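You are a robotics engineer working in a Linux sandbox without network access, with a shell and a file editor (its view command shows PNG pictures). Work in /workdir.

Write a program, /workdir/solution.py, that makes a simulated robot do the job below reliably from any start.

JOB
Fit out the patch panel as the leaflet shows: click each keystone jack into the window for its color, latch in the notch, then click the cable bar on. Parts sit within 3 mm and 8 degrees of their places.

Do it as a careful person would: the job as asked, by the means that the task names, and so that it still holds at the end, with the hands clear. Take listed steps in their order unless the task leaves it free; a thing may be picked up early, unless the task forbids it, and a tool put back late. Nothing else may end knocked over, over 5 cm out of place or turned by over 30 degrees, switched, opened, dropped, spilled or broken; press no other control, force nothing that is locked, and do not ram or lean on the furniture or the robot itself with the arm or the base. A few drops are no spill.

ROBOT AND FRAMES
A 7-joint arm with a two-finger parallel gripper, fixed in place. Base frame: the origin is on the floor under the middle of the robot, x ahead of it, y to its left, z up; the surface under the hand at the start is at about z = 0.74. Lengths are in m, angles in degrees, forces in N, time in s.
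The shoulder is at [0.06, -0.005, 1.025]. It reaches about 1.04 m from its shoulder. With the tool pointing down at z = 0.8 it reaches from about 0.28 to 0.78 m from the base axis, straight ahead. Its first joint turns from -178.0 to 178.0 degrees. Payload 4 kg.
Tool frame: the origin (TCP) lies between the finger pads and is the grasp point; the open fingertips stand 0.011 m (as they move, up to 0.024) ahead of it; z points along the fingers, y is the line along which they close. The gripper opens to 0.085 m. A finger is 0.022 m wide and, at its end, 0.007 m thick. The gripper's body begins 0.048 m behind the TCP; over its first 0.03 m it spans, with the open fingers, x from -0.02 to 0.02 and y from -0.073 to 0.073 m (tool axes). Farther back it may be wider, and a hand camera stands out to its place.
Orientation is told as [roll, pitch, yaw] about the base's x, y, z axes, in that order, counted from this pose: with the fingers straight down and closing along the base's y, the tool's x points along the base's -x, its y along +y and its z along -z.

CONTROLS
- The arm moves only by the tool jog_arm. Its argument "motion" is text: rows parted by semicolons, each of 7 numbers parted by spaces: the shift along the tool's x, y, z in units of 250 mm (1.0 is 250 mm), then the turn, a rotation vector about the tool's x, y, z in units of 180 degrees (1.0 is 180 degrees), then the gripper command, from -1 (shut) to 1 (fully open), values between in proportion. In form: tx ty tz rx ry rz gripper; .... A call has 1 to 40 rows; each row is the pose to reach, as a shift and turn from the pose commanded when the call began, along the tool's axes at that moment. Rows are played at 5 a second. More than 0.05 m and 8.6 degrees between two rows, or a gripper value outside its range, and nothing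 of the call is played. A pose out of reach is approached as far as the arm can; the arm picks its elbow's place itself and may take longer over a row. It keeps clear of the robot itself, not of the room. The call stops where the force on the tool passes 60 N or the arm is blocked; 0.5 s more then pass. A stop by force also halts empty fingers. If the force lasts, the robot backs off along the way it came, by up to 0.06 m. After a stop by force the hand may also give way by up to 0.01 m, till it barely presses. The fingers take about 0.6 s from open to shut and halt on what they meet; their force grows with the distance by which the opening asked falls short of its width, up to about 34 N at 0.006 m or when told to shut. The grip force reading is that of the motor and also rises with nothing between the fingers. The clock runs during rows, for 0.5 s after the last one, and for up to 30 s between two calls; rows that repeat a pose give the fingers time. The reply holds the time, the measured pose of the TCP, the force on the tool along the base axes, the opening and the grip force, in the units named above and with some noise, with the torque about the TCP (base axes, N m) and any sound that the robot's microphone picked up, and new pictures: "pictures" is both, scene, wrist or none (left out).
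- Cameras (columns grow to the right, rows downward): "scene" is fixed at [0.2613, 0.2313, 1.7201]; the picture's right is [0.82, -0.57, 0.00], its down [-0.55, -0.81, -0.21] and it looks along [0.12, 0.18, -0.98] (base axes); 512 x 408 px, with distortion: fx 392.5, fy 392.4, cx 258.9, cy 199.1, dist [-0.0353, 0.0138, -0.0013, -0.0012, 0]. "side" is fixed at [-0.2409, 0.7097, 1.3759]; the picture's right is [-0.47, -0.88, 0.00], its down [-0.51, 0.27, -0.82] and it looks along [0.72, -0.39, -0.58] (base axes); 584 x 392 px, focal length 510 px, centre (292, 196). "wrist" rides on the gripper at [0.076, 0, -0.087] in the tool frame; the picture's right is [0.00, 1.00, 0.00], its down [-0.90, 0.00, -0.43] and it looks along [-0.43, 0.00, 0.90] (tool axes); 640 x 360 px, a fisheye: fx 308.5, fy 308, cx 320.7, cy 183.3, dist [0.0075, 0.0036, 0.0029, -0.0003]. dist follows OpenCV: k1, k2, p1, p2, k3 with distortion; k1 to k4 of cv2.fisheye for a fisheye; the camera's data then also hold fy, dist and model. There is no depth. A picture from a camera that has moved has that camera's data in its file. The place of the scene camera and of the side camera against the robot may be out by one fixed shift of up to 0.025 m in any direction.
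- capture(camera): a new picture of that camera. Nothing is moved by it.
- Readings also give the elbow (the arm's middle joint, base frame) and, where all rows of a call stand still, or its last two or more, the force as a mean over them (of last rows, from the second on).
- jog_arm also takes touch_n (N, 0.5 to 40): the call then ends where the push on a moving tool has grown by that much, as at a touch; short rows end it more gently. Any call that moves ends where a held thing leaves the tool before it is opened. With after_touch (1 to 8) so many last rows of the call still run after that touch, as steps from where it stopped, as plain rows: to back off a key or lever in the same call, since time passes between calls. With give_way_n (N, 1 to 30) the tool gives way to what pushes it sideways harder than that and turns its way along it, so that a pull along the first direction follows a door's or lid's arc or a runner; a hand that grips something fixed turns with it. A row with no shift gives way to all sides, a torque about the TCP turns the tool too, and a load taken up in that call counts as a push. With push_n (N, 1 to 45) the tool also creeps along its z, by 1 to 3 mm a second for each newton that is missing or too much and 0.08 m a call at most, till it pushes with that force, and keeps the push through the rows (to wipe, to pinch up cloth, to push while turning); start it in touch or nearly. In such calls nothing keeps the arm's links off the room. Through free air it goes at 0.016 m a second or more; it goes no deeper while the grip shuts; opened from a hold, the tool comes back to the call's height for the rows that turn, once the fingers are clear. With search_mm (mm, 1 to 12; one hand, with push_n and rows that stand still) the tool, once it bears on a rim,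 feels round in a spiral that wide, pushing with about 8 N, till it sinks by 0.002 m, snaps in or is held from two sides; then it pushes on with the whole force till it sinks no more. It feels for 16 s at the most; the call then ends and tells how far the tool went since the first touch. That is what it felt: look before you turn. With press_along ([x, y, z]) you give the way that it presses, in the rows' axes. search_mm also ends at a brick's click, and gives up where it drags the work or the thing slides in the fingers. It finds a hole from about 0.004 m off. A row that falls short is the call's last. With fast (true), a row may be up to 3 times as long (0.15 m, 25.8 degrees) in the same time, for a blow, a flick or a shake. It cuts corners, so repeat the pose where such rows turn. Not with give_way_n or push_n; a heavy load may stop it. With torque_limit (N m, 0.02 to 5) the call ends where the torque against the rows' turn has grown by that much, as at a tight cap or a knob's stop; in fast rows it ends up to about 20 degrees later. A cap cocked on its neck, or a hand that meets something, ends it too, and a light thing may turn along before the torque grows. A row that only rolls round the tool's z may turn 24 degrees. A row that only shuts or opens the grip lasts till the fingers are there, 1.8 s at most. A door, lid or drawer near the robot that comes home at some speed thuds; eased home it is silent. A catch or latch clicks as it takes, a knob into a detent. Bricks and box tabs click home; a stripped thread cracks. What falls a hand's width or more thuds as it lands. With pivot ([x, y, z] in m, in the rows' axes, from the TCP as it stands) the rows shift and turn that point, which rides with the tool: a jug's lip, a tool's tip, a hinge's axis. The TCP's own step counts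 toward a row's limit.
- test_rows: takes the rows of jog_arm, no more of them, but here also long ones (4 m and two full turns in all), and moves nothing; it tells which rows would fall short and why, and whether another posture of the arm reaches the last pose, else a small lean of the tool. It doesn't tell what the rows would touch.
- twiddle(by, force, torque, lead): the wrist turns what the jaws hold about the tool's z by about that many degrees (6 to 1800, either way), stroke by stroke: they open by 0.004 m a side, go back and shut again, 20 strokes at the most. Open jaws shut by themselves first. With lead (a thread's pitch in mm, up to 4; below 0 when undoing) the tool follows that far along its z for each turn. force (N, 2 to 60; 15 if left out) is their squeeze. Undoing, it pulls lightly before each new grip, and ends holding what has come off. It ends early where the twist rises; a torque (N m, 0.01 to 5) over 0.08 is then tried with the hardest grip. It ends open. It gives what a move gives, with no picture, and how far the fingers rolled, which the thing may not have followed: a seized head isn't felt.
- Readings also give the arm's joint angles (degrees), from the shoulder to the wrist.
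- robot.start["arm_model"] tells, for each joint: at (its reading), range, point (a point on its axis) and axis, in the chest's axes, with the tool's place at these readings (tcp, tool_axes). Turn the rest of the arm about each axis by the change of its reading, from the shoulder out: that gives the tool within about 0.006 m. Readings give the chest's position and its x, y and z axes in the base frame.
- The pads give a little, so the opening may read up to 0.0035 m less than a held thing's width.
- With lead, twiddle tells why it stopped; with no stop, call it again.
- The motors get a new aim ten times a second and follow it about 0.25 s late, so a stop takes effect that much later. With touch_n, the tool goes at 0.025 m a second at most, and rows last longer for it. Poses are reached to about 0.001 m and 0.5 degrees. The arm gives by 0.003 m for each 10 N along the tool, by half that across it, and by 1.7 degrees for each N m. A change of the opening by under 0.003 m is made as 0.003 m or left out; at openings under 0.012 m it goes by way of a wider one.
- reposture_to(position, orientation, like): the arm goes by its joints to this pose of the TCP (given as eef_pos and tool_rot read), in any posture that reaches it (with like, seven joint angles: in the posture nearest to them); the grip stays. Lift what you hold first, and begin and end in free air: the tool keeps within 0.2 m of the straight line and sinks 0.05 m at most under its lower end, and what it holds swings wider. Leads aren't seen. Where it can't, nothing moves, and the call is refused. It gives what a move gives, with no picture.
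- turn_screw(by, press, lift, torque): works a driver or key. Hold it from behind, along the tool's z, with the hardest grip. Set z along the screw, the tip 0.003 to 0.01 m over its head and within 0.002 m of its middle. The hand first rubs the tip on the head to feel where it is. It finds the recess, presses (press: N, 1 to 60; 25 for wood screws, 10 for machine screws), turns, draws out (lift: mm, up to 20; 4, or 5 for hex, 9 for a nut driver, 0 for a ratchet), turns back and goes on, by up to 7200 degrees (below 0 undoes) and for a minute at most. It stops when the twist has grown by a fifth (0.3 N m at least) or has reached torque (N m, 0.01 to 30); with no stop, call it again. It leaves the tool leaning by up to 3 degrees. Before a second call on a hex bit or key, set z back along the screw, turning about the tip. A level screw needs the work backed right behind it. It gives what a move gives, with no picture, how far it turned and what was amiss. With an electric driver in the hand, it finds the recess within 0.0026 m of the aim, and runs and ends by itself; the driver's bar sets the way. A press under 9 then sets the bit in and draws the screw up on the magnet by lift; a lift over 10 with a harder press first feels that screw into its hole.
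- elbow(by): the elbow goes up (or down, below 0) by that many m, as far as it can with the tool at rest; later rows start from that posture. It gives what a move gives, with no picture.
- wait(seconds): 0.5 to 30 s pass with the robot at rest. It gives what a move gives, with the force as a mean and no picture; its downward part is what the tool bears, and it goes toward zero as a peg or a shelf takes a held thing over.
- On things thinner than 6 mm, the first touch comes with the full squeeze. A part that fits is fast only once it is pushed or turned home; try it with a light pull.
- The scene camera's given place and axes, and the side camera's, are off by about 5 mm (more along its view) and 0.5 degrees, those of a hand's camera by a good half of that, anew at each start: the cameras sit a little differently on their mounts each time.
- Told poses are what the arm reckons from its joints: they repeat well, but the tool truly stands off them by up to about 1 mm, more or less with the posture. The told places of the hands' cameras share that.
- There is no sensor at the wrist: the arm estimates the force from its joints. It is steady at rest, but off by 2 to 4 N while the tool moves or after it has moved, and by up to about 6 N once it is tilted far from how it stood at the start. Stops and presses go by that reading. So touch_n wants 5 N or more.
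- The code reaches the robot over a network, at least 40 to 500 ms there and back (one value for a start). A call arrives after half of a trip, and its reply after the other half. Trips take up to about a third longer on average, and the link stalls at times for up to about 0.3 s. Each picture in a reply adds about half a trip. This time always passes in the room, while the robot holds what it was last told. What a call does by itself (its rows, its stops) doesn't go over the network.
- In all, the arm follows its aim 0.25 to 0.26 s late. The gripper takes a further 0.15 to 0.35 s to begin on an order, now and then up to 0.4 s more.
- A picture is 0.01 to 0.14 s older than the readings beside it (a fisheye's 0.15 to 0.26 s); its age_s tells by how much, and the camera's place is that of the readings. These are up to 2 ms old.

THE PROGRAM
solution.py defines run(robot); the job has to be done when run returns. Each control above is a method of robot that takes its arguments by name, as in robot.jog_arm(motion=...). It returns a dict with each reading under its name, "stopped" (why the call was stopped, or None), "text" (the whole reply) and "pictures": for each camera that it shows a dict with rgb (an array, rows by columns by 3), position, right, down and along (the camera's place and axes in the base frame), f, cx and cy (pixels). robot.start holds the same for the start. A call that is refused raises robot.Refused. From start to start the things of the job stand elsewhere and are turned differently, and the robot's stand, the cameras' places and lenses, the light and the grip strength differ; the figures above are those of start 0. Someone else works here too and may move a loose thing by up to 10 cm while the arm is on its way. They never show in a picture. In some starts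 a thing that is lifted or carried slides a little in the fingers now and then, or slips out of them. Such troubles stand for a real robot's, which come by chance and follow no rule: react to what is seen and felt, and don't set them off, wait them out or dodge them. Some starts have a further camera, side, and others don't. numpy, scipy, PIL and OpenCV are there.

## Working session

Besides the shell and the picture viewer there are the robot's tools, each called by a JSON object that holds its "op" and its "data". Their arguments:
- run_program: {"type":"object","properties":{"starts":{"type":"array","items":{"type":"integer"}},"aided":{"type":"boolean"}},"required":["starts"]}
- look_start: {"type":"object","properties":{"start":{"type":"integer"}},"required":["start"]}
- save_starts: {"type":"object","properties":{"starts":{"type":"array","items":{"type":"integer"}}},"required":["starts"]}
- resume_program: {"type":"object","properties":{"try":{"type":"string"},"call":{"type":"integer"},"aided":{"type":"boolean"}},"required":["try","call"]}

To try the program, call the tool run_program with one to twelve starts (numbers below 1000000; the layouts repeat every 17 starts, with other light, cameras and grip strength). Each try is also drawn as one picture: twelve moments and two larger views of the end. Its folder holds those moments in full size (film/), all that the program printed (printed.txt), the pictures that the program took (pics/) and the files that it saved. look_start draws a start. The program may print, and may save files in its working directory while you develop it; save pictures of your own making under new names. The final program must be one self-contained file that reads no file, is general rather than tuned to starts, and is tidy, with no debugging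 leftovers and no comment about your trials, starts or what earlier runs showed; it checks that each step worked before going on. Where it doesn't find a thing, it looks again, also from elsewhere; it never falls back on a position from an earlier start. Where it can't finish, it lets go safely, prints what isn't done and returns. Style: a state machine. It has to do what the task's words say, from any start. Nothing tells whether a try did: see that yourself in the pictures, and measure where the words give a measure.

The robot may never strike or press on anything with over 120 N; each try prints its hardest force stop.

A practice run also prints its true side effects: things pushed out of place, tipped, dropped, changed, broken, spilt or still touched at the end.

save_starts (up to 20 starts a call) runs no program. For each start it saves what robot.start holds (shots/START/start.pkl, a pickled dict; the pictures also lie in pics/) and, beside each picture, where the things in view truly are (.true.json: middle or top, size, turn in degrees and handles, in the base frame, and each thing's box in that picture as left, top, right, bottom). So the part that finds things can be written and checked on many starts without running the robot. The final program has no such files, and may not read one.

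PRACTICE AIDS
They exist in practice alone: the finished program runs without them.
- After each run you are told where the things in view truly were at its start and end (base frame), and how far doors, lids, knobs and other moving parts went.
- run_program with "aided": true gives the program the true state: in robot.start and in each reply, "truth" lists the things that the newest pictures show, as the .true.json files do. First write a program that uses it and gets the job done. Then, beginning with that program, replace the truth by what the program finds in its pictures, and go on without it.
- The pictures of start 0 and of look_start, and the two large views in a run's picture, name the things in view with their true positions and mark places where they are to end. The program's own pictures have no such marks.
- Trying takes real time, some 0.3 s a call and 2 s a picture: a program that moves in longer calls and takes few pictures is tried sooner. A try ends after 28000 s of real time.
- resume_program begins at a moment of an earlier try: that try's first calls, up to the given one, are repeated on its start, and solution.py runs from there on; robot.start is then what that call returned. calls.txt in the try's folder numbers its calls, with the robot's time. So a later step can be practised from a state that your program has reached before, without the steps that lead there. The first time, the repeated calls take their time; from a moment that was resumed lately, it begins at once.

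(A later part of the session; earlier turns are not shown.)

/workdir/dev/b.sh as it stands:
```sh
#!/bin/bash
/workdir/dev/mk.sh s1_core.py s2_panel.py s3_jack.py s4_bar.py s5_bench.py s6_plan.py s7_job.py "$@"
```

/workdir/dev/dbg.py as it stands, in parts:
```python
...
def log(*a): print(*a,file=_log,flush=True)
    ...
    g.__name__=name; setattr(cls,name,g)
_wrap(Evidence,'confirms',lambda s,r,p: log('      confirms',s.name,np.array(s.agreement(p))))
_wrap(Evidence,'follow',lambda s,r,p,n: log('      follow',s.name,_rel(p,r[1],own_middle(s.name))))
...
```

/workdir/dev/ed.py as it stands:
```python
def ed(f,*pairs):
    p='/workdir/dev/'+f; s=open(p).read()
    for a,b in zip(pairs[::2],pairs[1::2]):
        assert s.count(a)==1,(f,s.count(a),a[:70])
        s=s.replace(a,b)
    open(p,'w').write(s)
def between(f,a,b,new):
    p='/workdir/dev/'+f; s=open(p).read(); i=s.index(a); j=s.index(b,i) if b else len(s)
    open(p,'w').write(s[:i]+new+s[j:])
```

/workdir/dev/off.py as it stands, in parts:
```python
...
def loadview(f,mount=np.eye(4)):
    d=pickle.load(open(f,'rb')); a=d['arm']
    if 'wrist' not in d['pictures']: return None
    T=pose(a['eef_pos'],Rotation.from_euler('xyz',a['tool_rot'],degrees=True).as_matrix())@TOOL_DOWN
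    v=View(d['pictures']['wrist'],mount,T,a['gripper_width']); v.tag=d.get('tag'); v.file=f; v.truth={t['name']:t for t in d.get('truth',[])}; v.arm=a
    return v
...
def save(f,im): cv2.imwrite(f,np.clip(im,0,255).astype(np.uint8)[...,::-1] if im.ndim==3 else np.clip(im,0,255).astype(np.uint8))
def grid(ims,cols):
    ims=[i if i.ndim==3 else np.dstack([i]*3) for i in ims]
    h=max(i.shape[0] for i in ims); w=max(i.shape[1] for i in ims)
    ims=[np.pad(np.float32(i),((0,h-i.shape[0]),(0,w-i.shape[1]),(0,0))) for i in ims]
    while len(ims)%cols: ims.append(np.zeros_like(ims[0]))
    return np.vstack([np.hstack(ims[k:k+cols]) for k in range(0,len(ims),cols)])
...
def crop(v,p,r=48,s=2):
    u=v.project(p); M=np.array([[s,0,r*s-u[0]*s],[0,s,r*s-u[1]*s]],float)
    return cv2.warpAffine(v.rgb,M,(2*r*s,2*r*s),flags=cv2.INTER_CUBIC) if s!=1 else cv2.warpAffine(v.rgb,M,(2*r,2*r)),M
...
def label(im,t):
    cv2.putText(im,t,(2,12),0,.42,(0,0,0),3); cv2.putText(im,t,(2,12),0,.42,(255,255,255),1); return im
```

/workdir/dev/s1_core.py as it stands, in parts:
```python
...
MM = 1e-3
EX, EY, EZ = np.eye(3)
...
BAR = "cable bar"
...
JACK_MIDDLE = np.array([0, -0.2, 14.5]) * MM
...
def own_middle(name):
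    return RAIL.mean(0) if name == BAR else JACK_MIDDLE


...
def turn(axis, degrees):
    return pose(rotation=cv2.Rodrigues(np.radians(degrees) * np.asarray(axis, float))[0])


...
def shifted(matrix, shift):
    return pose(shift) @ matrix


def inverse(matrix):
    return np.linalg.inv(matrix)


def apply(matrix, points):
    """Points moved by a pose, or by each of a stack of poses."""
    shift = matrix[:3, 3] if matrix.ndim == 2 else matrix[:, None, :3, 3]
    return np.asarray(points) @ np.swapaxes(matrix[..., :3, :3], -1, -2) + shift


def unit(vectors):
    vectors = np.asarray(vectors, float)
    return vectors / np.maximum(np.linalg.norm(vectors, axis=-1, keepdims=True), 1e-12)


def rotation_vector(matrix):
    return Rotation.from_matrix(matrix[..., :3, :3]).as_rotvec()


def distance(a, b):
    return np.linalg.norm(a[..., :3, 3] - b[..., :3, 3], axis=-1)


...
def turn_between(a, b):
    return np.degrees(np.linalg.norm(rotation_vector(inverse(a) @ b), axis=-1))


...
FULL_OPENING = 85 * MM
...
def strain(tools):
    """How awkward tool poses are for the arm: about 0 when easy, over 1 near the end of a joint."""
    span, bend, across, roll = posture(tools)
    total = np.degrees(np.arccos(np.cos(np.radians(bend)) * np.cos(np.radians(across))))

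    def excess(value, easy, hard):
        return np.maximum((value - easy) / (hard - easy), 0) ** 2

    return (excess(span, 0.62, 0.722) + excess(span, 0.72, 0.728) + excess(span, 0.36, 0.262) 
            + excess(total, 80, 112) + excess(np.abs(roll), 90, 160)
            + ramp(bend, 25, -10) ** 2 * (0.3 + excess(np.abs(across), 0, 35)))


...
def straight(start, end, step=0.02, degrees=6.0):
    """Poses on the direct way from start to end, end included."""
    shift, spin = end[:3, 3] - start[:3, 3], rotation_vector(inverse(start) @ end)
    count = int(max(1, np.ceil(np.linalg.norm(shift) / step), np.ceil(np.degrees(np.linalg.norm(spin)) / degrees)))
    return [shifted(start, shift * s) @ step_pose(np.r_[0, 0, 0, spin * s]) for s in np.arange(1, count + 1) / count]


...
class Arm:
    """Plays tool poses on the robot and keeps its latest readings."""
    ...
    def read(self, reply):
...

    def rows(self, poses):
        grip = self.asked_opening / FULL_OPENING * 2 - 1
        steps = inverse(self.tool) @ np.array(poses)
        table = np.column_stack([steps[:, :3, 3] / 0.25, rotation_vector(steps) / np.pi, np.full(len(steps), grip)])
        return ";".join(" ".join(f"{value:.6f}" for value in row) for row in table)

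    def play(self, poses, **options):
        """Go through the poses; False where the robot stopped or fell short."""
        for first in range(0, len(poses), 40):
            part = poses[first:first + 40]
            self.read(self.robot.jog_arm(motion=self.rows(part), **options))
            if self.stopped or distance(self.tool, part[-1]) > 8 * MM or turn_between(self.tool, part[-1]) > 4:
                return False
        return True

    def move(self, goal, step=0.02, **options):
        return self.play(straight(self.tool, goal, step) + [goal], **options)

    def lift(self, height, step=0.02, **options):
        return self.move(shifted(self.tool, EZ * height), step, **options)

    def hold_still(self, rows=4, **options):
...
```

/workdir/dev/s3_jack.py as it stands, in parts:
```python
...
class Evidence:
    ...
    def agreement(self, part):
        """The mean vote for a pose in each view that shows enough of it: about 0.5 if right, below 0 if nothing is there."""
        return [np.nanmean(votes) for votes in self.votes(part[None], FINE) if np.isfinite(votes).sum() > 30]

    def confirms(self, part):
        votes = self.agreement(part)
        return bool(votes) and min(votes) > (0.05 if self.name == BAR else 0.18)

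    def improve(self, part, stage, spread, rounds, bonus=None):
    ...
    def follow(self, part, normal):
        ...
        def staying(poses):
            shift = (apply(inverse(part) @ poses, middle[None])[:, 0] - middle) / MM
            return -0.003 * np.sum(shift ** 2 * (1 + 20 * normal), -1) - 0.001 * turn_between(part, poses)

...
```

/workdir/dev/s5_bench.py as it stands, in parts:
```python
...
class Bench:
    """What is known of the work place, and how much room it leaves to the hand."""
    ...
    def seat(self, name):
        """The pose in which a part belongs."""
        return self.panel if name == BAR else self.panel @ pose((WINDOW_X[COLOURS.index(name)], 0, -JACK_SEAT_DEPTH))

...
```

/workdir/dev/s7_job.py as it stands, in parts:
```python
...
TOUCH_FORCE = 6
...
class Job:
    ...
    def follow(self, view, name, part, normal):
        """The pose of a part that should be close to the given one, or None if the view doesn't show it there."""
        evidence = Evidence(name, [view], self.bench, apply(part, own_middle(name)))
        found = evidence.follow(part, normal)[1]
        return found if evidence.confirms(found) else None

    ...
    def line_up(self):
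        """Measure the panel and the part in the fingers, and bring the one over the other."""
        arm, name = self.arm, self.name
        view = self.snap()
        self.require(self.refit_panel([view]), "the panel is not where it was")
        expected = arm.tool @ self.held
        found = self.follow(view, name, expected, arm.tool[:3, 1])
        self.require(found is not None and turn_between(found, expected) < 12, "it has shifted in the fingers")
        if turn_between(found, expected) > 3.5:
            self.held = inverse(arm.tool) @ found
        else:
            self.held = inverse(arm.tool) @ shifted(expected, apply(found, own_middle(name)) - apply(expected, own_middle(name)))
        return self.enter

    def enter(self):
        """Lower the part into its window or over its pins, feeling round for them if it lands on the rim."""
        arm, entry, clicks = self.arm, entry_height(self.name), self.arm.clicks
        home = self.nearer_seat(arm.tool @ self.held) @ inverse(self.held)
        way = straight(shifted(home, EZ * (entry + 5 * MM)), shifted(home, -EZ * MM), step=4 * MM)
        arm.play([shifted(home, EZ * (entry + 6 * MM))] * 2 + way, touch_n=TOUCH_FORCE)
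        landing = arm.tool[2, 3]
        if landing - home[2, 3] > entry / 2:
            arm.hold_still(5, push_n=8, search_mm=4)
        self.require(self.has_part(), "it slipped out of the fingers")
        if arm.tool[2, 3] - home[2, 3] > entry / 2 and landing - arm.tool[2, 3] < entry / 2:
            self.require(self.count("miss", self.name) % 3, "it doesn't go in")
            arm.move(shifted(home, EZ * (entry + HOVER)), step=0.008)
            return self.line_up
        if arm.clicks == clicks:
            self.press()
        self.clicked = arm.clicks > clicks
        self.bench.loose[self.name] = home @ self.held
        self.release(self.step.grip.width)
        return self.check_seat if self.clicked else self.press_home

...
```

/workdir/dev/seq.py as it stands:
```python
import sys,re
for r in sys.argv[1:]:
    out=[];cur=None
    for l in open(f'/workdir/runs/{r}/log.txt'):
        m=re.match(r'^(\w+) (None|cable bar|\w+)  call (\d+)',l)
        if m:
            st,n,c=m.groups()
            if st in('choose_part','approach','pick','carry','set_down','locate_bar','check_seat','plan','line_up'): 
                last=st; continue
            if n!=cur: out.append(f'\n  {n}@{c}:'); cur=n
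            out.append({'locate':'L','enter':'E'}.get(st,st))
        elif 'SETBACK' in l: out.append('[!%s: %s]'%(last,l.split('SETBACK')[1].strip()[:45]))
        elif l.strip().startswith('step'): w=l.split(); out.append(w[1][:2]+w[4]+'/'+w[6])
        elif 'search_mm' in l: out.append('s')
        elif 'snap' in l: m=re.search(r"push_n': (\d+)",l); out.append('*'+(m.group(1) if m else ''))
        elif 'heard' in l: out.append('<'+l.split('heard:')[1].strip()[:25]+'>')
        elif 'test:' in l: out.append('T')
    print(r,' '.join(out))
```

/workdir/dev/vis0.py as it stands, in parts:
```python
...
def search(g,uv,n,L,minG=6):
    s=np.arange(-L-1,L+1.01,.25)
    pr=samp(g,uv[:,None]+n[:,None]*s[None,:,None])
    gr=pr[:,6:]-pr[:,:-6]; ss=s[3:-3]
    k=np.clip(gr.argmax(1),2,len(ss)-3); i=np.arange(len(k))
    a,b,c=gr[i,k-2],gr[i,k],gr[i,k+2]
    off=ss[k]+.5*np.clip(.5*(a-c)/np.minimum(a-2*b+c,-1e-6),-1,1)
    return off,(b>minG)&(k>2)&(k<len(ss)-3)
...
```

View /tmp/inhand.png

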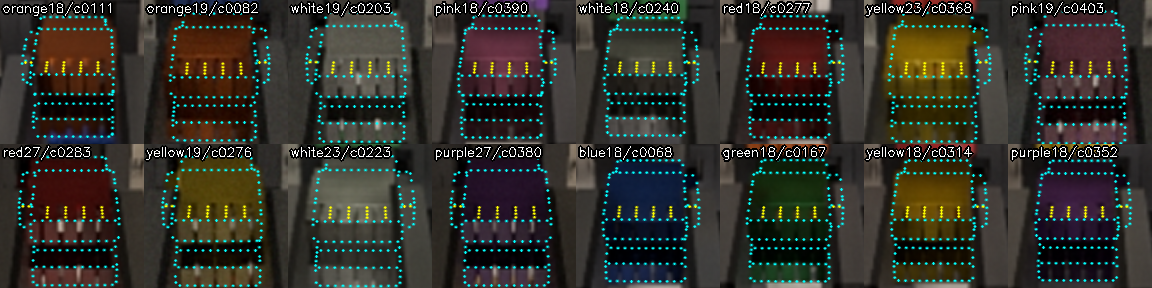

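```bash
cd /workdir/dev; cat > /tmp/e4.py <<'EOF'
exec(open('/workdir/dev/ed.py').read())
between('s1_core.py','    def rows(self, poses):','    def move(self, goal','''    def rows(self, poses):
        """The poses as motion text, with turns that count on past a half turn."""
        steps = inverse(self.tool) @ np.array(poses)
        turns = rotation_vector(steps) / np.pi
        for before, now in zip(turns, turns[1:]):
            now[:] = min(now, now - 2 * unit(now), key=lambda option: np.linalg.norm(option - before))
        grip = np.full(len(steps), self.asked_opening / FULL_OPENING * 2 - 1)
        return ";".join(" ".join(f"{value:.6f}" for value in row)
                        for row in np.column_stack([steps[:, :3, 3] / 0.25, turns, grip]))

    def play(self, poses, **options):
        """Go through the poses, in calls of under half a turn; False where the robot stopped or fell short."""
        while poses:
            count = max(1, np.argmax(np.r_[turn_between(self.tool, np.array(poses[:40])), 180] > 170))
            part, poses = poses[:count], poses[count:]
            self.read(self.robot.jog_arm(motion=self.rows(part), **options))
            if self.stopped or distance(self.tool, part[-1]) > 8 * MM or turn_between(self.tool, part[-1]) > 4:
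                return False
        return True

''')
ed('s1_core.py','excess(span, 0.36, 0.262) \n','excess(span, 0.36, 0.262)\n')
ed('s3_jack.py','- 0.001 * turn_between(part, poses)','- 0.003 * turn_between(part, poses)')
between('s7_job.py','        if turn_between(found, expected) > 3.5:','        return self.enter','''        slide = apply(found, own_middle(name)) - apply(expected, own_middle(name))
        self.held = inverse(arm.tool) @ shifted(expected, slide)
''')
ed('s7_job.py','''        way = straight(shifted(home, EZ * (entry + 5 * MM)), shifted(home, -EZ * MM), step=4 * MM)
        arm.play([shifted(home, EZ * (entry + 6 * MM))] * 2 + way, touch_n=TOUCH_FORCE)
''','''        above = shifted(home, EZ * (entry + 6 * MM))
        way = straight(arm.tool, above, step=4 * MM) + [above] + straight(above, shifted(home, -EZ * MM), step=4 * MM)
        arm.play(way, touch_n=TOUCH_FORCE)
''',
'return found if evidence.confirms(found) else None','return found if evidence.confirms(found, expected=True) else None')
ed('s3_jack.py','''    def confirms(self, part):
        votes = self.agreement(part)
        return bool(votes) and min(votes) > (0.05 if self.name == BAR else 0.18)
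''','''    def confirms(self, part, expected=False):
        """Whether every view bears the pose out; less is asked where the part was expected."""
        votes = self.agreement(part)
        return bool(votes) and min(votes) > (0.05 if self.name == BAR else 0.14 if expected else 0.18)
''')
ed('dbg.py',"lambda s,r,p: log('      confirms'","lambda s,r,p,**k: log('      confirms'")
EOF
python /tmp/e4.py; ./b.sh dbg.py; python - <<'EOF'
import sys; sys.path.insert(0,'/workdir'); import os; os.chdir('/tmp')
import solution as S, numpy as np
a=S.Arm.__new__(S.Arm); a.tool=np.eye(4); a.asked_opening=.03
print(a.rows([S.turn(S.EZ,x) for x in (0,100,170,190,260,340)]).replace(';','\n'))
EOF
```

```text
0.000000 0.000000 0.000000 0.000000 0.000000 0.000000 -0.294118
0.000000 0.000000 0.000000 0.000000 0.000000 0.555556 -0.294118
0.000000 0.000000 0.000000 0.000000 0.000000 0.944444 -0.294118
0.000000 0.000000 0.000000 0.000000 0.000000 1.055556 -0.294118
0.000000 0.000000 0.000000 0.000000 0.000000 1.444444 -0.294118
0.000000 0.000000 0.000000 0.000000 0.000000 1.888889 -0.294118
```

{"op": "run_program", "data": {"starts": [17,20,21,22,24,25,26,28]}}

```text
start 17: the program ran to its end; ended at 1171 s after 536 calls; force stops 0; side effects: none; picture: runs/023_start17/film.png
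truly, at the start (base frame, m): blue keystone middle [0.339, 0.318, 0.756], turned 96.0 degrees; orange keystone middle [0.201, 0.457, 0.756], turned 12.0 degrees; green keystone middle [0.643, 0.299, 0.756], turned 167.0 degrees; white keystone middle [0.249, 0.427, 0.756], turned 34.0 degrees; red keystone middle [0.308, 0.713, 0.751], turned 16.0 degrees; yellow keystone middle [0.606, 0.347, 0.756], turned 144.0 degrees; purple keystone middle [0.445, 0.58, 0.751], turned 65.0 degrees; pink keystone middle [0.558, 0.27, 0.756], turned 65.0 degrees; cable bar middle [0.566, 0.483, 0.752], turned -9.0 degrees; patch panel middle [0.396, 0.438, 0.759], turned -45.0 degrees; panel kit board middle [0.385, 0.428, 0.748], turned -45.0 degrees
truly, at the end (base frame, m): blue keystone middle [0.338, 0.499, 0.766], turned -45.0 degrees; orange keystone middle [0.353, 0.485, 0.768], turned -45.0 degrees; green keystone middle [0.372, 0.465, 0.766], turned -45.0 degrees; white keystone middle [0.389, 0.448, 0.766], turned -45.0 degrees; red keystone middle [0.406, 0.431, 0.766], turned -45.0 degrees; yellow keystone middle [0.423, 0.414, 0.766], turned -45.0 degrees; purple keystone middle [0.44, 0.397, 0.766], turned -45.0 degrees; pink keystone middle [0.457, 0.38, 0.766], turned -45.0 degrees; cable bar middle [0.397, 0.439, 0.781], turned 135.0 degrees; patch panel middle [0.397, 0.439, 0.759], turned -45.0 degrees; panel kit board middle [0.386, 0.428, 0.748], turned -45.0 degrees; panel leaflet middle [0.69, 0.65, 0.873], turned -47.0 degrees
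pink: stopped in row 17: the held thing left the tool; the commanded pose is now the measured one
All eight jacks and the cable bar are clicked in.
calls 536 clock 1170.9 cpu 92

start 20: the program ran to its end; ended at 1049 s after 489 calls; force stops 0; side effects: none; picture: runs/023_start20/film.png
truly, at the start (base frame, m): blue keystone middle [0.487, 0.356, 0.756], turned 41.0 degrees; orange keystone middle [0.22, 0.649, 0.752], turned 55.0 degrees; green keystone middle [0.481, 0.264, 0.756], turned 75.0 degrees; white keystone middle [0.096, 0.688, 0.756], turned 125.0 degrees; red keystone middle [0.143, 0.675, 0.756], turned -7.0 degrees; yellow keystone middle [0.426, 0.393, 0.756], turned 63.0 degrees; purple keystone middle [0.053, 0.43, 0.753], turned -135.0 degrees; pink keystone middle [0.206, 0.274, 0.753], turned -116.0 degrees; cable bar middle [0.309, 0.493, 0.77], turned -45.0 degrees; patch panel middle [0.255, 0.438, 0.759], turned -45.0 degrees; panel kit board middle [0.244, 0.428, 0.748], turned -45.0 degrees
truly, at the end (base frame, m): blue keystone middle [0.196, 0.499, 0.766], turned -45.0 degrees; orange keystone middle [0.213, 0.482, 0.766], turned -45.0 degrees; green keystone middle [0.23, 0.465, 0.766], turned -45.0 degrees; white keystone middle [0.247, 0.448, 0.766], turned -46.0 degrees; red keystone middle [0.264, 0.431, 0.766], turned -45.0 degrees; yellow keystone middle [0.281, 0.414, 0.766], turned -45.0 degrees; purple keystone middle [0.298, 0.397, 0.766], turned -45.0 degrees; pink keystone middle [0.315, 0.38, 0.766], turned -45.0 degrees; cable bar middle [0.255, 0.439, 0.781], turned -45.0 degrees; patch panel middle [0.255, 0.439, 0.759], turned -45.0 degrees; panel kit board middle [0.244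, 0.428, 0.748], turned -45.0 degrees; panel leaflet middle [0.578, 0.655, 0.873], turned -59.0 degrees
green: stopped in row 11: the held thing left the tool; the commanded pose is now the measured one
All eight jacks and the cable bar are clicked in.
calls 489 clock 1048.5 cpu 98

start 21: the program ran to its end; ended at 927 s after 448 calls; force stops 0; side effects: none; picture: runs/023_start21/film.png
truly, at the start (base frame, m): blue keystone middle [0.347, 0.235, 0.756], turned -50.0 degrees; orange keystone middle [0.197, 0.43, 0.756], turned 164.0 degrees; green keystone middle [0.607, 0.267, 0.756], turned -155.0 degrees; white keystone middle [0.264, 0.416, 0.756], turned 8.0 degrees; red keystone middle [0.253, 0.631, 0.756], turned -31.0 degrees; yellow keystone middle [0.472, 0.292, 0.756], turned -132.0 degrees; purple keystone middle [0.148, 0.422, 0.756], turned -153.0 degrees; pink keystone middle [0.528, 0.13, 0.753], turned -45.0 degrees; cable bar middle [0.508, 0.422, 0.753], turned 114.0 degrees; patch panel middle [0.361, 0.403, 0.759], turned -45.0 degrees; panel kit board middle [0.35, 0.392, 0.748], turned -45.0 degrees
truly, at the end (base frame, m): blue keystone middle [0.303, 0.464, 0.766], turned -45.0 degrees; orange keystone middle [0.319, 0.447, 0.766], turned -45.0 degrees; green keystone middle [0.336, 0.43, 0.766], turned -45.0 degrees; white keystone middle [0.353, 0.413, 0.766], turned -45.0 degrees; red keystone middle [0.37, 0.396, 0.766], turned -45.0 degrees; yellow keystone middle [0.387, 0.379, 0.766], turned -45.0 degrees; purple keystone middle [0.404, 0.362, 0.766], turned -45.0 degrees; pink keystone middle [0.421, 0.345, 0.766], turned -46.0 degrees; cable bar middle [0.361, 0.404, 0.781], turned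 135.0 degrees; patch panel middle [0.361, 0.404, 0.759], turned -45.0 degrees; panel kit board middle [0.35, 0.393, 0.748], turned -45.0 degrees; panel leaflet middle [0.668, 0.574, 0.873], turned -41.0 degrees
All eight jacks and the cable bar are clicked in.
calls 448 clock 927.1 cpu 78

start 22: the program ran to its end; ended at 1426 s after 598 calls; force stops 0; side effects: none; picture: runs/023_start22/film.png
truly, at the start (base frame, m): blue keystone middle [0.484, 0.308, 0.756], turned -37.0 degrees; orange keystone middle [0.056, 0.556, 0.756], turned -170.0 degrees; green keystone middle [0.615, 0.318, 0.754], turned 63.0 degrees; white keystone middle [0.208, 0.364, 0.756], turned -100.0 degrees; red keystone middle [0.259, 0.583, 0.756], turned -165.0 degrees; yellow keystone middle [0.513, 0.438, 0.748], turned 36.0 degrees; purple keystone middle [0.104, 0.507, 0.756], turned -145.0 degrees; pink keystone middle [0.434, 0.183, 0.756], turned 125.0 degrees; cable bar middle [0.42, 0.557, 0.752], turned 159.0 degrees; patch panel middle [0.325, 0.438, 0.759], turned -45.0 degrees; panel kit board middle [0.315, 0.428, 0.748], turned -45.0 degrees
truly, at the end (base frame, m): blue keystone middle [0.267, 0.499, 0.766], turned -45.0 degrees; orange keystone middle [0.284, 0.482, 0.766], turned -45.0 degrees; green keystone middle [0.3, 0.465, 0.766], turned -45.0 degrees; white keystone middle [0.317, 0.448, 0.766], turned -45.0 degrees; red keystone middle [0.334, 0.431, 0.766], turned -46.0 degrees; yellow keystone middle [0.351, 0.414, 0.766], turned -45.0 degrees; purple keystone middle [0.368, 0.397, 0.766], turned -45.0 degrees; pink keystone middle [0.385, 0.38, 0.766], turned -45.0 degrees; cable bar middle [0.325, 0.439, 0.781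], turned 135.0 degrees; patch panel middle [0.325, 0.439, 0.759], turned -45.0 degrees; panel kit board middle [0.315, 0.428, 0.748], turned -45.0 degrees; panel leaflet middle [0.591, 0.698, 0.873], turned -37.0 degrees
blue: stopped in row 8: the held thing left the tool; the commanded pose is now the measured one
pink: stopped in row 26: the held thing left the tool; the commanded pose is now the measured one
cable bar: stopped in row 8: the held thing left the tool; the commanded pose is now the measured one
All eight jacks and the cable bar are clicked in.
calls 598 clock 1426.2 cpu 114

start 24: the program ran to its end; ended at 752 s after 358 calls; force stops 0; side effects: none; picture: runs/023_start24/film.png
truly, at the start (base frame, m): blue keystone middle [0.687, 0.123, 0.748], turned 80.0 degrees; orange keystone middle [0.469, 0.321, 0.756], turned -82.0 degrees; green keystone middle [0.493, -0.064, 0.756], turned 54.0 degrees; white keystone middle [0.474, 0.237, 0.756], turned -9.0 degrees; red keystone middle [0.45, 0.4, 0.756], turned 165.0 degrees; yellow keystone middle [0.424, 0.007, 0.756], turned -96.0 degrees; purple keystone middle [0.42, 0.359, 0.756], turned -39.0 degrees; pink keystone middle [0.475, -0.108, 0.756], turned -94.0 degrees; cable bar middle [0.617, 0.18, 0.77], turned -90.0 degrees; patch panel middle [0.54, 0.18, 0.759], turned -90.0 degrees; panel kit board middle [0.525, 0.18, 0.748], turned -90.0 degrees; panel leaflet middle [0.84, 0.167, 0.873], turned -95.0 degrees
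truly, at the end (base frame, m): blue keystone middle [0.541, 0.264, 0.766], turned -90.0 degrees; orange keystone middle [0.541, 0.24, 0.766], turned -90.0 degrees; green keystone middle [0.541, 0.216, 0.766], turned -90.0 degrees; white keystone middle [0.541, 0.192, 0.766], turned -90.0 degrees; red keystone middle [0.542, 0.168, 0.766], turned -90.0 degrees; yellow keystone middle [0.542, 0.144, 0.766], turned -90.0 degrees; purple keystone middle [0.542, 0.12, 0.766], turned -90.0 degrees; pink keystone middle [0.542, 0.096, 0.766], turned -90.0 degrees; cable bar middle [0.54, 0.18, 0.781], turned -90.0 degrees; patch panel middle [0.54, 0.18, 0.759], turned -90.0 degrees; panel kit board middle [0.525, 0.18, 0.748], turned -90.0 degrees; panel leaflet middle [0.84, 0.167, 0.873], turned -95.0 degrees
All eight jacks and the cable bar are clicked in.
calls 358 clock 752.0 cpu 67

start 25: the program ran to its end; ended at 1111 s after 519 calls; force stops 0; side effects: none; picture: runs/023_start25/film.png
truly, at the start (base frame, m): blue keystone middle [0.436, 0.401, 0.756], turned -149.0 degrees; orange keystone middle [0.102, 0.594, 0.756], turned -61.0 degrees; green keystone middle [0.404, 0.272, 0.756], turned 120.0 degrees; white keystone middle [0.143, 0.504, 0.756], turned -108.0 degrees; red keystone middle [0.131, 0.671, 0.756], turned -20.0 degrees; yellow keystone middle [0.471, 0.433, 0.756], turned -96.0 degrees; purple keystone middle [0.16, 0.582, 0.756], turned -37.0 degrees; pink keystone middle [0.458, 0.278, 0.754], turned -45.0 degrees; cable bar middle [0.368, 0.604, 0.755], turned -25.0 degrees; panel kit board middle [0.279, 0.534, 0.748], turned -45.0 degrees; patch panel middle [0.29, 0.544, 0.759], turned -45.0 degrees
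truly, at the end (base frame, m): blue keystone middle [0.231, 0.606, 0.766], turned -45.0 degrees; orange keystone middle [0.248, 0.589, 0.766], turned -44.0 degrees; green keystone middle [0.265, 0.572, 0.766], turned -45.0 degrees; white keystone middle [0.282, 0.555, 0.766], turned -45.0 degrees; red keystone middle [0.299, 0.538, 0.766], turned -45.0 degrees; yellow keystone middle [0.316, 0.521, 0.766], turned -45.0 degrees; purple keystone middle [0.333, 0.504, 0.766], turned -45.0 degrees; pink keystone middle [0.35, 0.487, 0.766], turned -45.0 degrees; cable bar middle [0.29, 0.546, 0.781], turned 135.0 degrees; patch panel middle [0.29, 0.546, 0.759], turned -45.0 degrees; panel kit board middle [0.279, 0.534, 0.748], turned -45.0 degrees; panel leaflet middle [0.573, 0.664, 0.873], turned -48.0 degrees
All eight jacks and the cable bar are clicked in.
calls 519 clock 1111.4 cpu 94

start 26: the program ran to its end; ended at 1010 s after 460 calls; force stops 0; side effects: none; picture: runs/023_start26/film.png
truly, at the start (base frame, m): blue keystone middle [0.288, 0.211, 0.756], turned 165.0 degrees; orange keystone middle [0.131, 0.367, 0.756], turned -86.0 degrees; green keystone middle [0.368, 0.11, 0.751], turned -117.0 degrees; white keystone middle [0.078, 0.611, 0.756], turned 11.0 degrees; red keystone middle [0.073, 0.694, 0.753], turned 138.0 degrees; yellow keystone middle [0.334, 0.467, 0.756], turned 146.0 degrees; purple keystone middle [0.19, 0.582, 0.756], turned 66.0 degrees; pink keystone middle [0.323, 0.179, 0.756], turned -77.0 degrees; cable bar middle [0.366, 0.5, 0.755], turned 140.0 degrees; panel kit board middle [0.244, 0.428, 0.748], turned -45.0 degrees; patch panel middle [0.255, 0.438, 0.759], turned -45.0 degrees
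truly, at the end (base frame, m): blue keystone middle [0.196, 0.499, 0.766], turned -45.0 degrees; orange keystone middle [0.213, 0.482, 0.766], turned -45.0 degrees; green keystone middle [0.23, 0.465, 0.766], turned -45.0 degrees; white keystone middle [0.247, 0.448, 0.766], turned -45.0 degrees; red keystone middle [0.264, 0.431, 0.766], turned -45.0 degrees; yellow keystone middle [0.281, 0.414, 0.766], turned -45.0 degrees; purple keystone middle [0.298, 0.397, 0.766], turned -45.0 degrees; pink keystone middle [0.315, 0.38, 0.766], turned -45.0 degrees; cable bar middle [0.255, 0.439, 0.781], turned 135.0 degrees; patch panel middle [0.255, 0.439, 0.759], turned -45.0 degrees; panel kit board middle [0.244, 0.428, 0.748], turned -45.0 degrees; panel leaflet middle [0.481, 0.742, 0.873], turned -54.0 degrees
green: stopped in row 3: the held thing left the tool; the commanded pose is now the measured one
purple: stopped in row 16: the held thing left the tool; the commanded pose is now the measured one
cable bar: stopped in row 3: the held thing left the tool; the commanded pose is now the measured one
All eight jacks and the cable bar are clicked in.
calls 460 clock 1009.8 cpu 90

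start 28: the program ran to its end; ended at 1107 s after 520 calls; force stops 0; side effects: none; picture: runs/023_start28/film.png
truly, at the start (base frame, m): blue keystone middle [0.556, 0.3, 0.756], turned -80.0 degrees; orange keystone middle [0.365, 0.601, 0.756], turned -134.0 degrees; green keystone middle [0.599, 0.315, 0.756], turned 55.0 degrees; white keystone middle [0.432, 0.514, 0.756], turned 136.0 degrees; red keystone middle [0.166, 0.512, 0.756], turned -139.0 degrees; yellow keystone middle [0.561, 0.374, 0.756], turned 40.0 degrees; purple keystone middle [0.335, 0.267, 0.751], turned -97.0 degrees; pink keystone middle [0.483, 0.178, 0.756], turned -46.0 degrees; cable bar middle [0.544, 0.478, 0.754], turned 126.0 degrees
truly, at the end (base frame, m): blue keystone middle [0.338, 0.499, 0.766], turned -45.0 degrees; orange keystone middle [0.355, 0.482, 0.766], turned -45.0 degrees; green keystone middle [0.372, 0.465, 0.766], turned -45.0 degrees; white keystone middle [0.389, 0.448, 0.766], turned -45.0 degrees; red keystone middle [0.406, 0.431, 0.766], turned -45.0 degrees; yellow keystone middle [0.423, 0.414, 0.766], turned -45.0 degrees; purple keystone middle [0.44, 0.397, 0.766], turned -45.0 degrees; pink keystone middle [0.457, 0.38, 0.766], turned -45.0 degrees; cable bar middle [0.397, 0.439, 0.781], turned 135.0 degrees; patch panel middle [0.397, 0.439, 0.759], turned -45.0 degrees; panel kit board middle [0.386, 0.428, 0.748], turned -45.0 degrees; panel leaflet middle [0.75, 0.607, 0.873], turned -57.0 degrees
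red: stopped in row 12: the held thing left the tool; the commanded pose is now the measured one
All eight jacks and the cable bar are clicked in.
calls 520 clock 1106.9 cpu 96
```

```bash
cd /workdir/runs; python /workdir/dev/seq.py 023_start17 023_start22 023_start26 023_start28 023_start20; grep -A30 "^line_up orange" 023_start17/log.txt | head -40 | cut -c1-230; grep -A12 "^inspect" 023_start17/log.txt | cut -c1-200
```

```text
023_start17 
  None@0: find_panel 
  blue@18: L mo28/1/0 L mo17/45/45 se17/0/0 E s *15 
  orange@76: L mo17/45/45 se17/0/0 E s *25 
  green@113: L mo28/15/15 L mo17/44/45 se17/0/0 E s E s *25 
  white@175: L L survey L mo17/35/55 se17/0/0 E s *25 
  red@233: L mo16/14/16 L mo16/44/61 se17/0/0 E s *25 
  yellow@290: L mo28/13/15 L mo17/34/55 se17/0/0 E s *25 
  purple@347: L mo28/15/15 L mo16/45/45 se17/0/0 E s *25 
  pink@403: L mo17/35/55 [!carry: stopped in row 17: the held thing left the to] recover L mo17/36/55 se17/0/0 E s *25 inspect 
  cable bar@466: L mo12/9/9 L ro15/38/61 roll L se12/0/0 E s *25 finish
023_start22 
  None@0: find_panel 
  blue@18: L mo17/44/45 se17/0/0 [!carry: stopped in row 8: the held thing left the too] recover L L survey L mo17/35/55 se17/0/0 E s *35 
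  orange@106: L mo17/45/45 se17/0/0 E *35 
  green@143: L mo28/42/30 L mo16/45/45 se17/0/0 E s *35 
  white@201: L mo17/45/45 se17/0/0 E s *25 
  red@238: L mo28/1/0 L mo17/36/55 se17/0/0 E s *35 
  yellow@295: L mo17/45/45 se17/0/0 E *25 
  purple@332: L mo17/35/55 se17/0/0 E *25 
  pink@368: L mo17/44/45 [!carry: stopped in row 26: the held thing left the to] recover L mo28/44/15 L mo17/45/45 se17/0/0 E *35 inspect 
  cable bar@451: L mo12/1/1 [!carry: stopped in row 8: the held thing left the too] recover L survey L survey L survey L mo12/20/20 L ro15/38/61 roll L se12/0/0 E s *35 finish
023_start26 
  None@0: find_panel 
  blue@18: L mo17/44/45 se17/0/0 E s *15 
  orange@55: L mo17/45/45 se17/0/0 E *25 
  green@91: L mo17/35/35 [!carry: stopped in row 3: the held thing left the too] recover L mo17/44/45 se17/0/0 E s *25 
  white@146: L mo17/45/45 se17/0/0 E s *25 
  red@184: L mo17/20/45 se17/0/0 E s *25 
  yellow@223: L mo17/44/45 se17/0/0 E s *25 
  purple@262: L mo17/45/45 [!carry: stopped in row 16: the held thing left the to] recover L mo17/45/45 se17/0/0 E s *25 
  pink@316: L mo17/45/45 se17/0/0 E *15 inspect 
  cable bar@360: L mo12/9/9 L ro15/38/61 roll L se12/0/0 [!carry: stopped in row 3: the held thing left the too] recover L survey L se12/0/0 E *25 finish
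023_start28 
  None@0: find_panel 
  blue@18: L mo17/34/55 se17/0/0 E s *25 
  orange@56: L mo28/17/15 L mo17/46/45 se17/0/0 E s *25 
  green@114: L mo17/35/55 se17/0/0 E s *25 
  white@152: L mo17/45/45 se17/0/0 E s *25 
  red@192: L mo17/34/55 [!carry: stopped in row 12: the held thing left the to] recover L L survey L mo28/15/15 L mo16/46/45 se17/0/0 E *25 
  yellow@285: L mo17/45/45 se17/0/0 E s *35 
  purple@324: L mo28/2/0 L mo16/45/45 se17/0/0 E s *25 
  pink@381: L mo17/46/45 se17/0/0 E s *35 inspect 
  cable bar@428: L survey L mo12/1/1 L ro15/38/61 roll L se12/0/0 E *25 finish
023_start20 
  None@0: find_panel 
  blue@18: L mo28/1/0 L mo17/35/55 se17/0/0 E s *35 
  orange@78: L mo17/9/20 L mo17/35/55 se17/0/0 E *25 
  green@135: L mo17/35/55 se17/0/0 [!carry: stopped in row 11: the held thing left the to] recover L L survey L se17/0/0 E *25 
  white@209: L mo28/15/15 L mo17/45/45 se17/0/0 E s *15 
  red@265: L mo28/15/15 L mo17/45/45 se17/0/0 E s *15 
  yellow@320: L mo17/35/55 se17/0/0 E s *25 
  purple@358: L mo17/28/45 se17/0/0 E *15 
  pink@394: L mo28/16/30 L mo17/45/45 se17/0/0 E *25 inspect 
  cable bar@459: L se12/0/0 E *35 finish
line_up orange  call 104 clock 233 cpu 21
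      panel [ 0.02 -0.03  0.  ] mm [0.   0.   0.02] deg agree 0.77
      follow orange [ 1.24  0.28 -1.21] mm [ 0.   -1.66  0.  ] deg
      confirms orange [0.51]
enter orange  call 105 clock 233 cpu 21
   [106] {'touch_n': 6} [-61.28  -0.94  42.14] F [-1.9, -0.5, -0.8] w 0.0176 stopped in row 6: the force on the tool changed by as much a []
   [107] {'push_n': 8, 'search_mm': 4} [-57.18  -3.34  35.14] F [-2.21, -1.33, 7.25] w 0.0176 stopped in row 5: it sank and bears again, or is held from t ['the tool went since the first touch: [0.0012, -0.0046, -0.0069]']
   [108] {'push_n': 15} [-57.25  -2.71  34.74] F [-3.44, -2.09, 12.96] w 0.0176  []
   [109] {'push_n': 25} [-57.81  -2.43  33.84] F [-4.36, -4.96, 23.14] w 0.0176  ['heard: snap']
check_seat orange  call 112 clock 250 cpu 21
      follow orange [ 1.84 -0.13  0.03] mm [0.   0.   0.44] deg
      confirms orange [0.5]
choose_part orange  call 113 clock 250 cpu 21
locate green  call 113 clock 250 cpu 21
      confirms green [0.59 0.55 0.63]
      confirms white [-0.15  0.14]
      confirms yellow [0.72 0.51 0.52]
plan green  call 120 clock 268 cpu 27
      step move move w 28 tilt 15/15 strain 0.0/0.0 [260.54  69.88  -2.26] -> [ 15.78 -96.41  -2.8 ]
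approach green  call 121 clock 268 cpu 28
      follow green [0.   0.06 0.49] mm [-0.21 -0.   -0.02] deg
      confirms green [0.52]
pick green  call 125 clock 285 cpu 28
   [127] {'touch_n': 8} [275.56  71.88  19.84] F [-1.9, 0.3, 1.8] w 0.0396  []
      width 28.8 [-0.31 -0.14  0.  ] mm [0. 0. 0.] deg
carry green  call 128 clock 290 cpu 28
set_down green  call 130 clock 295 cpu 28
   [131] {'touch_n': 5} [ 30.4  -94.24  20.14] F [-2.9, -1.3, 2.3] w 0.0288 stopped in row 5: the force on the tool changed by as much a []
locate green  call 133 clock 300 cpu 28
      confirms green [0.61 0.59 0.69]
plan green  call 140 clock 316 cpu 30
inspect pink  call 457 clock 993 cpu 76
      panel [-0.2  -0.02  0.  ] mm [0.   0.   0.25] deg agree 0.97
      follow blue [ 0.26 -0.3   0.16] mm [ 0.    0.   -1.16] deg
      follow orange [-0.68  0.91  0.  ] mm [ 0.    0.   -5.96] deg
      follow green [ 0.33 -0.19  0.16] mm [ 0.   0.  -0.4] deg
      follow white [-0.23 -0.91  0.08] mm [ 0.    0.   -3.31] deg
      follow red [-0.04 -0.22  0.31] mm [ 0.    0.   -0.17] deg
      follow yellow [0.07 0.01 0.29] mm [0.   0.   1.97] deg
      follow purple [-0.05 -0.03  0.27] mm [0.   0.   0.28] deg
      follow pink [ 0.5  -0.35  0.29] mm [0.   0.   0.19] deg
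choose_part pink  call 466 clock 1011 cpu 84
locate cable bar  call 466 clock 1011 cpu 84
locate_bar cable bar  call 466 clock 1011 cpu 84
```

```bash
cd /workdir/runs; grep -A26 "^line_up green" 023_start17/log.txt | head -26 | cut -c1-250; cat > /tmp/ti.py <<'EOF'
exec(open('/workdir/dev/off.py').read())
ims=[]
for f in sorted(glob.glob('/workdir/runs/023_start17/c0*.pkl')):
    d=pickle.load(open(f,'rb'))
    if d['tag'] in('check_seat','inspect') or (d['tag']=='line_up' and d['state']['name'] in('green','orange')):
        st=d['state']; b=Bench(st['bench']['panel']); b.__dict__.update(st['bench']); v=loadview(f,st['mount'])
        if st['name'] in('orange','green','white','pink'):
            im,_=crop(v,apply(b.seat('orange'),JACK_MIDDLE),64,2); ims.append(label(np.ascontiguousarray(np.clip(im*1.3,0,255).astype(np.uint8)),f[-8:-4]+d['tag']+st['name']))
save('/tmp/o.png',grid(ims,5))
EOF
OMP_NUM_THREADS=1 python /tmp/ti.py
```

```text
line_up green  call 162 clock 362 cpu 31
      panel [ 0.45 -0.18  0.  ] mm [0.   0.   0.09] deg agree 0.78
      follow green [ 0.56  0.15 -0.76] mm [-0.   -1.88  0.  ] deg
      confirms green [0.46]
enter green  call 163 clock 362 cpu 32
   [164] {'touch_n': 6} [-37.4   -1.4   41.64] F [-0.8, -0.7, -0.2] w 0.0176 stopped in row 6: the force on the tool changed by as much a []
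   [165] {'push_n': 8, 'search_mm': 4} [-43.19   4.97  41.24] F [-1.27, -1.83, 8.46] w 0.0176  ['the tool went since the first touch: [0.0004, 0.0085, -0.0003]', 'heard: pop']
line_up green  call 166 clock 375 cpu 32
      panel [-0.63  0.67  0.  ] mm [ 0.    0.   -0.03] deg agree 0.96
      follow green [-0.37  0.18 -0.15] mm [ 0.    1.37 -0.  ] deg
      confirms green [0.43]
enter green  call 167 clock 375 cpu 32
   [168] {'touch_n': 6} [-36.14  -0.88  40.24] F [-1.7, 0.9, 0.8] w 0.0176 stopped in row 6: the force on the tool changed by as much a []
   [169] {'push_n': 8, 'search_mm': 4} [-35.15  -2.15  34.64] F [-3.0, -1.13, 6.89] w 0.0176 stopped in row 5: it sank and bears again, or is held from t ['the tool went since the first touch: [-0.0002, -0.0018, -0.0056]']
   [170] {'push_n': 15} [-35.36  -1.8   34.44] F [-3.43, -2.73, 13.04] w 0.0176  []
   [171] {'push_n': 25} [-35.5   -1.8   33.44] F [-5.55, -6.79, 23.08] w 0.0176  ['heard: snap']
check_seat green  call 174 clock 390 cpu 32
      follow green [ 1.16  0.16 -0.1 ] mm [0.   0.   1.63] deg
      confirms green [0.47]
choose_part green  call 175 clock 390 cpu 32
locate white  call 175 clock 390 cpu 32
      confirms white [ 0.55  0.5  -0.26]
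locate white  call 182 clock 408 cpu 34
survey white  call 182 clock 408 cpu 34
locate white  call 195 clock 436 cpu 40
      confirms white [0.48 0.55 0.51]
```

View /tmp/o.png

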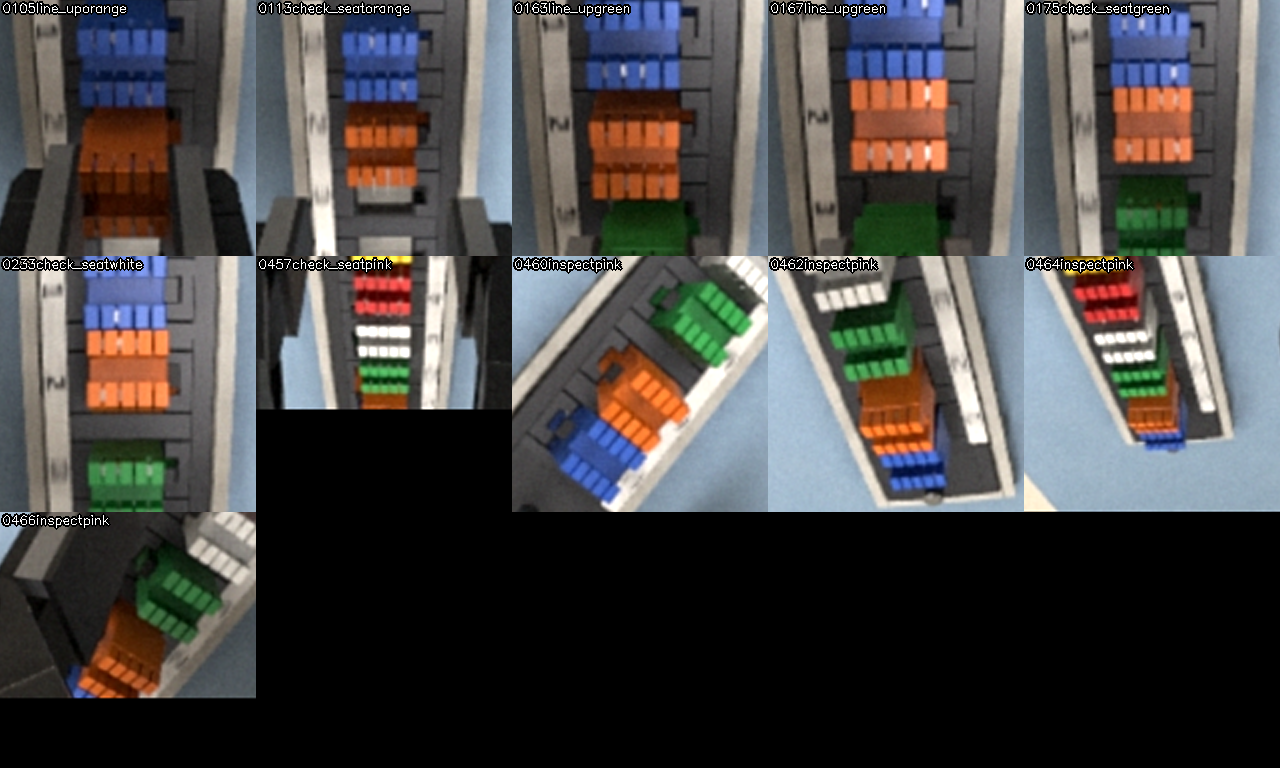

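```bash
cd /workdir/runs; grep -l "pop" 02[23]*/log.txt; cat > /workdir/dev/aim.py <<'EOF'
import re,glob,sys,numpy as np
np.set_printoptions(precision=2,suppress=True,linewidth=200)
def vec(s): return np.array([float(x) for x in s.split()])
def rows(pat):
  for f in sorted(glob.glob(pat+'/log.txt')):
    txt=open(f).read()
    for m in re.finditer(r'line_up ([\w ]+?)  call (\d+).*\n      panel \[(.*?)\] mm \[(.*?)\].*\n      follow [\w ]+ \[(.*?)\] mm \[(.*?)\].*\n.*\nenter.*\n((?:   \[.*\n)+)',txt):
        L=m.group(7).split('\n')[:-1]; P=[vec(re.search(r"\} \[(.*?)\]",l).group(1)) for l in L]
        sn=[p for p,l in zip(P,L) if 'snap' in l]
        yield dict(run=f.split('/')[-2],name=m.group(1),call=int(m.group(2)),panel=vec(m.group(3)),slide=vec(m.group(5)),touch=P[0],snap=sn[0] if sn else None,search='search' in m.group(7),after=P[1] if len(P)>1 else P[0],L=L)
if __name__=='__main__':
    R=[r for p in sys.argv[1:] for r in rows(p) if r['snap'] is not None and r['name']!='cable bar']
    import itertools
    for k,g in itertools.groupby(R,lambda r:r['run']):
        g=list(g); d=np.array([r['snap']-r['touch'] for r in g]); s=np.array([r['slide'] for r in g])
        print(k,''.join('s' if r['search'] and r['touch'][2]>38 else '.' for r in g),'dx',d[:,0].round(1),'dy',d[:,1].round(1)); print('      slide x',s[:,0].round(1),'z',s[:,2].round(1),'touch z',np.array([r['touch'][2] for r in g]).round(0))
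    d=np.array([r['snap']-r['touch'] for r in R]); s=np.array([r['slide'] for r in R]); p=np.array([r['panel'] for r in R])
    print('mean',d.mean(0),'std',d.std(0)); 
    for i in (0,1):
        A=np.c_[np.ones(len(d)),s,p[:,:2]]; c=np.linalg.lstsq(A,d[:,i],rcond=None)[0]; print(c,(d[:,i]-A@c).std())
    srch=np.array([r['search'] for r in R]); print('no search',d[~srch].mean(0),d[~srch].std(0),np.abs(d[~srch]).max(0),'search',d[srch].mean(0),d[srch].std(0),srch.mean())
EOF
python /workdir/dev/aim.py '/workdir/runs/02[23]*'
```

```text
023_start17/log.txt
022_start18 ssss.sss dx [ 0.6  1.7  0.7 -1.8 -0.2  0.6  0.8 -1.1] dy [-0.4  0.3  0.  -0.2 -0.1 -0.9  0.8 -0.8]
      slide x [-0.4  1.6  0.7 -1.  -0.6  0.   0.5 -0.1] z [-0.  -0.4 -0.3 -1.  -0.1  0.   0.3  0.8] touch z [41. 45. 41. 46. 35. 40. 41. 40.]
022_start19 .s.s..s. dx [ 0.   0.1  0.  -0.4  0.4  0.4  1.4 -2.2] dy [1.  1.3 0.1 0.6 0.4 0.7 0.  1.5]
      slide x [-1.2  0.2 -0.   0.3 -0.2 -0.6 -1.  -0.8] z [ 0.8  0.   0.5 -1.   0.8  0.5 -0.9  0.2] touch z [35. 40. 36. 41. 35. 35. 42. 36.]
022_start23 s.s....s dx [ 0.6  0.1  0.5  0.4 -0.4  0.2  0.4 -0.3] dy [ 1.1  1.1  0.9 -0.4  0.9  0.5  0.8  1.3]
      slide x [ 0.4 -0.4  0.6  0.1  0.6  0.4  0.6 -0.8] z [-0.5  0.5  0.4  0.7  0.3 -0.4  0.6  0.2] touch z [41. 35. 41. 34. 34. 35. 34. 38.]
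022_start27 .ssss..s dx [ 0.   0.7  0.6  1.6  0.8 -0.1  0.  -2.4] dy [ 0.1  0.3 -1.1 -0.8 -0.9  0.1 -0.4 -0.3]
      slide x [-0.5 -0.4  0.9  1.  -0.3  0.1  0.1 -0.5] z [-0.8 -0.6  0.2  1.1  0.4 -0.3  0.3  0.2] touch z [35. 40. 42. 41. 41. 35. 35. 41.]
023_start17 ssssssss dx [ 1.3  3.5  0.6  0.6  0.7  1.9 -0.4  0.2] dy [-1.6 -1.5 -0.9 -0.7 -2.  -0.9 -1.6 -1.2]
      slide x [-0.   1.2 -0.4 -0.1 -0.3  1.  -0.7  1.4] z [-0.7 -1.2 -0.2 -0.6 -0.6 -1.8  0.6  1.9] touch z [41. 42. 40. 41. 42. 43. 42. 39.]
023_start20 s..sss.. dx [ 0.2 -0.3  0.  -3.   2.9  0.7  0.4 -0.2] dy [1.1 0.4 0.7 1.1 1.5 0.6 0.5 1.4]
      slide x [ 0.4 -1.1 -0.9 -1.4  1.9  0.2  0.7  0. ] z [-0.3 -0.1  0.2 -1.3 -0.9 -0.6  0.6  0.7] touch z [41. 38. 36. 41. 41. 40. 35. 35.]
023_start21 ..s..ss. dx [-0.3 -0.1  0.2  0.1  0.4  0.1 -0.4 -0.1] dy [ 0.1  0.3 -0.6  0.7  0.5  0.  -0.8  0.6]
      slide x [ 0.  -0.2  0.6 -0.8  0.2 -0.4  0.4  0.4] z [-0.1  0.1 -0.3  0.2  0.1  0.1  0.9  1.2] touch z [36. 35. 41. 36. 35. 41. 40. 35.]
023_start22 s.sss... dx [ 0.1 -0.1  4.   0.6  0.2  0.1  0.3  0.1] dy [ 1.2  0.5 -0.4  0.6  0.9  0.6  0.3  0.6]
      slide x [ 0.7  0.3  0.7  0.  -0.5  0.4  0.1  0.9] z [-0.7  0.1 -0.7 -0.2  0.2 -0.  -0.1 -0.8] touch z [41. 34. 43. 40. 40. 35. 37. 35.]
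023_start24 ssss.s.s dx [ 2.   0.2  2.8  0.8 -0.3  0.5 -0.4  0.6] dy [0.3 0.1 0.4 0.9 0.7 0.1 0.1 1. ]
      slide x [-0.1 -0.4  0.9  0.7  0.3  0.2  0.7 -0.2] z [-0.9  0.3 -0.2 -0.1  0.3 -0.3  0.9 -0.8] touch z [42. 41. 42. 40. 35. 40. 34. 40.]
023_start25 sss.s..s dx [ 0.9  0.6 -0.6 -0.1  0.6 -0.1  0.1  0.4] dy [0.8 0.3 0.6 0.5 0.4 0.3 0.8 0.1]
      slide x [-0.2 -0.5 -0.7 -0.4 -0.4  0.4 -0.1 -0.6] z [-0.2  0.   0.1 -0.2  0.1 -0.   0.9 -0.4] touch z [41. 39. 41. 35. 40. 35. 35. 40.]
023_start26 s.sssss. dx [ 0.5 -0.3  0.9  0.6  0.5  1.1 -0.1 -0.3] dy [-0.6  0.1  0.1 -0.4  0.1 -0.7 -0.4 -0.3]
      slide x [ 0.2 -1.   0.3  0.1 -0.9  0.   0.6 -1.1] z [ 0.  -1.2  0.  -0.4  0.4 -0.3 -0.1 -0.2] touch z [40. 38. 41. 41. 40. 41. 40. 35.]
023_start28 ssss.sss dx [ 1.9  1.6 -0.8  1.6  0.1  0.1 -1.   0.1] dy [-0.4 -0.9  0.2 -0.8 -0.8 -1.5 -1.4 -0.3]
      slide x [ 0.4  0.6 -0.8 -0.4  0.1  0.5  1.7 -0.9] z [-0.  -0.3 -0.8  0.   0.6  0.1  1.4  0.4] touch z [40. 42. 43. 40. 35. 40. 40. 41.]
mean [ 0.34  0.09 -5.11] std [1.02 0.79 2.82]
[ 0.28  0.76 -0.29 -0.52 -0.04  0.1 ] 0.8492874027752915
[ 0.09 -0.11 -0.93 -0.09 -0.09 -0.35] 0.719059207163371
no search [-0.05  0.43 -1.5 ] [0.44 0.48 0.42] [2.21 1.46 3.6 ] search [ 0.57 -0.1  -7.18] [1.17 0.86 0.81] 0.6354166666666666
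```

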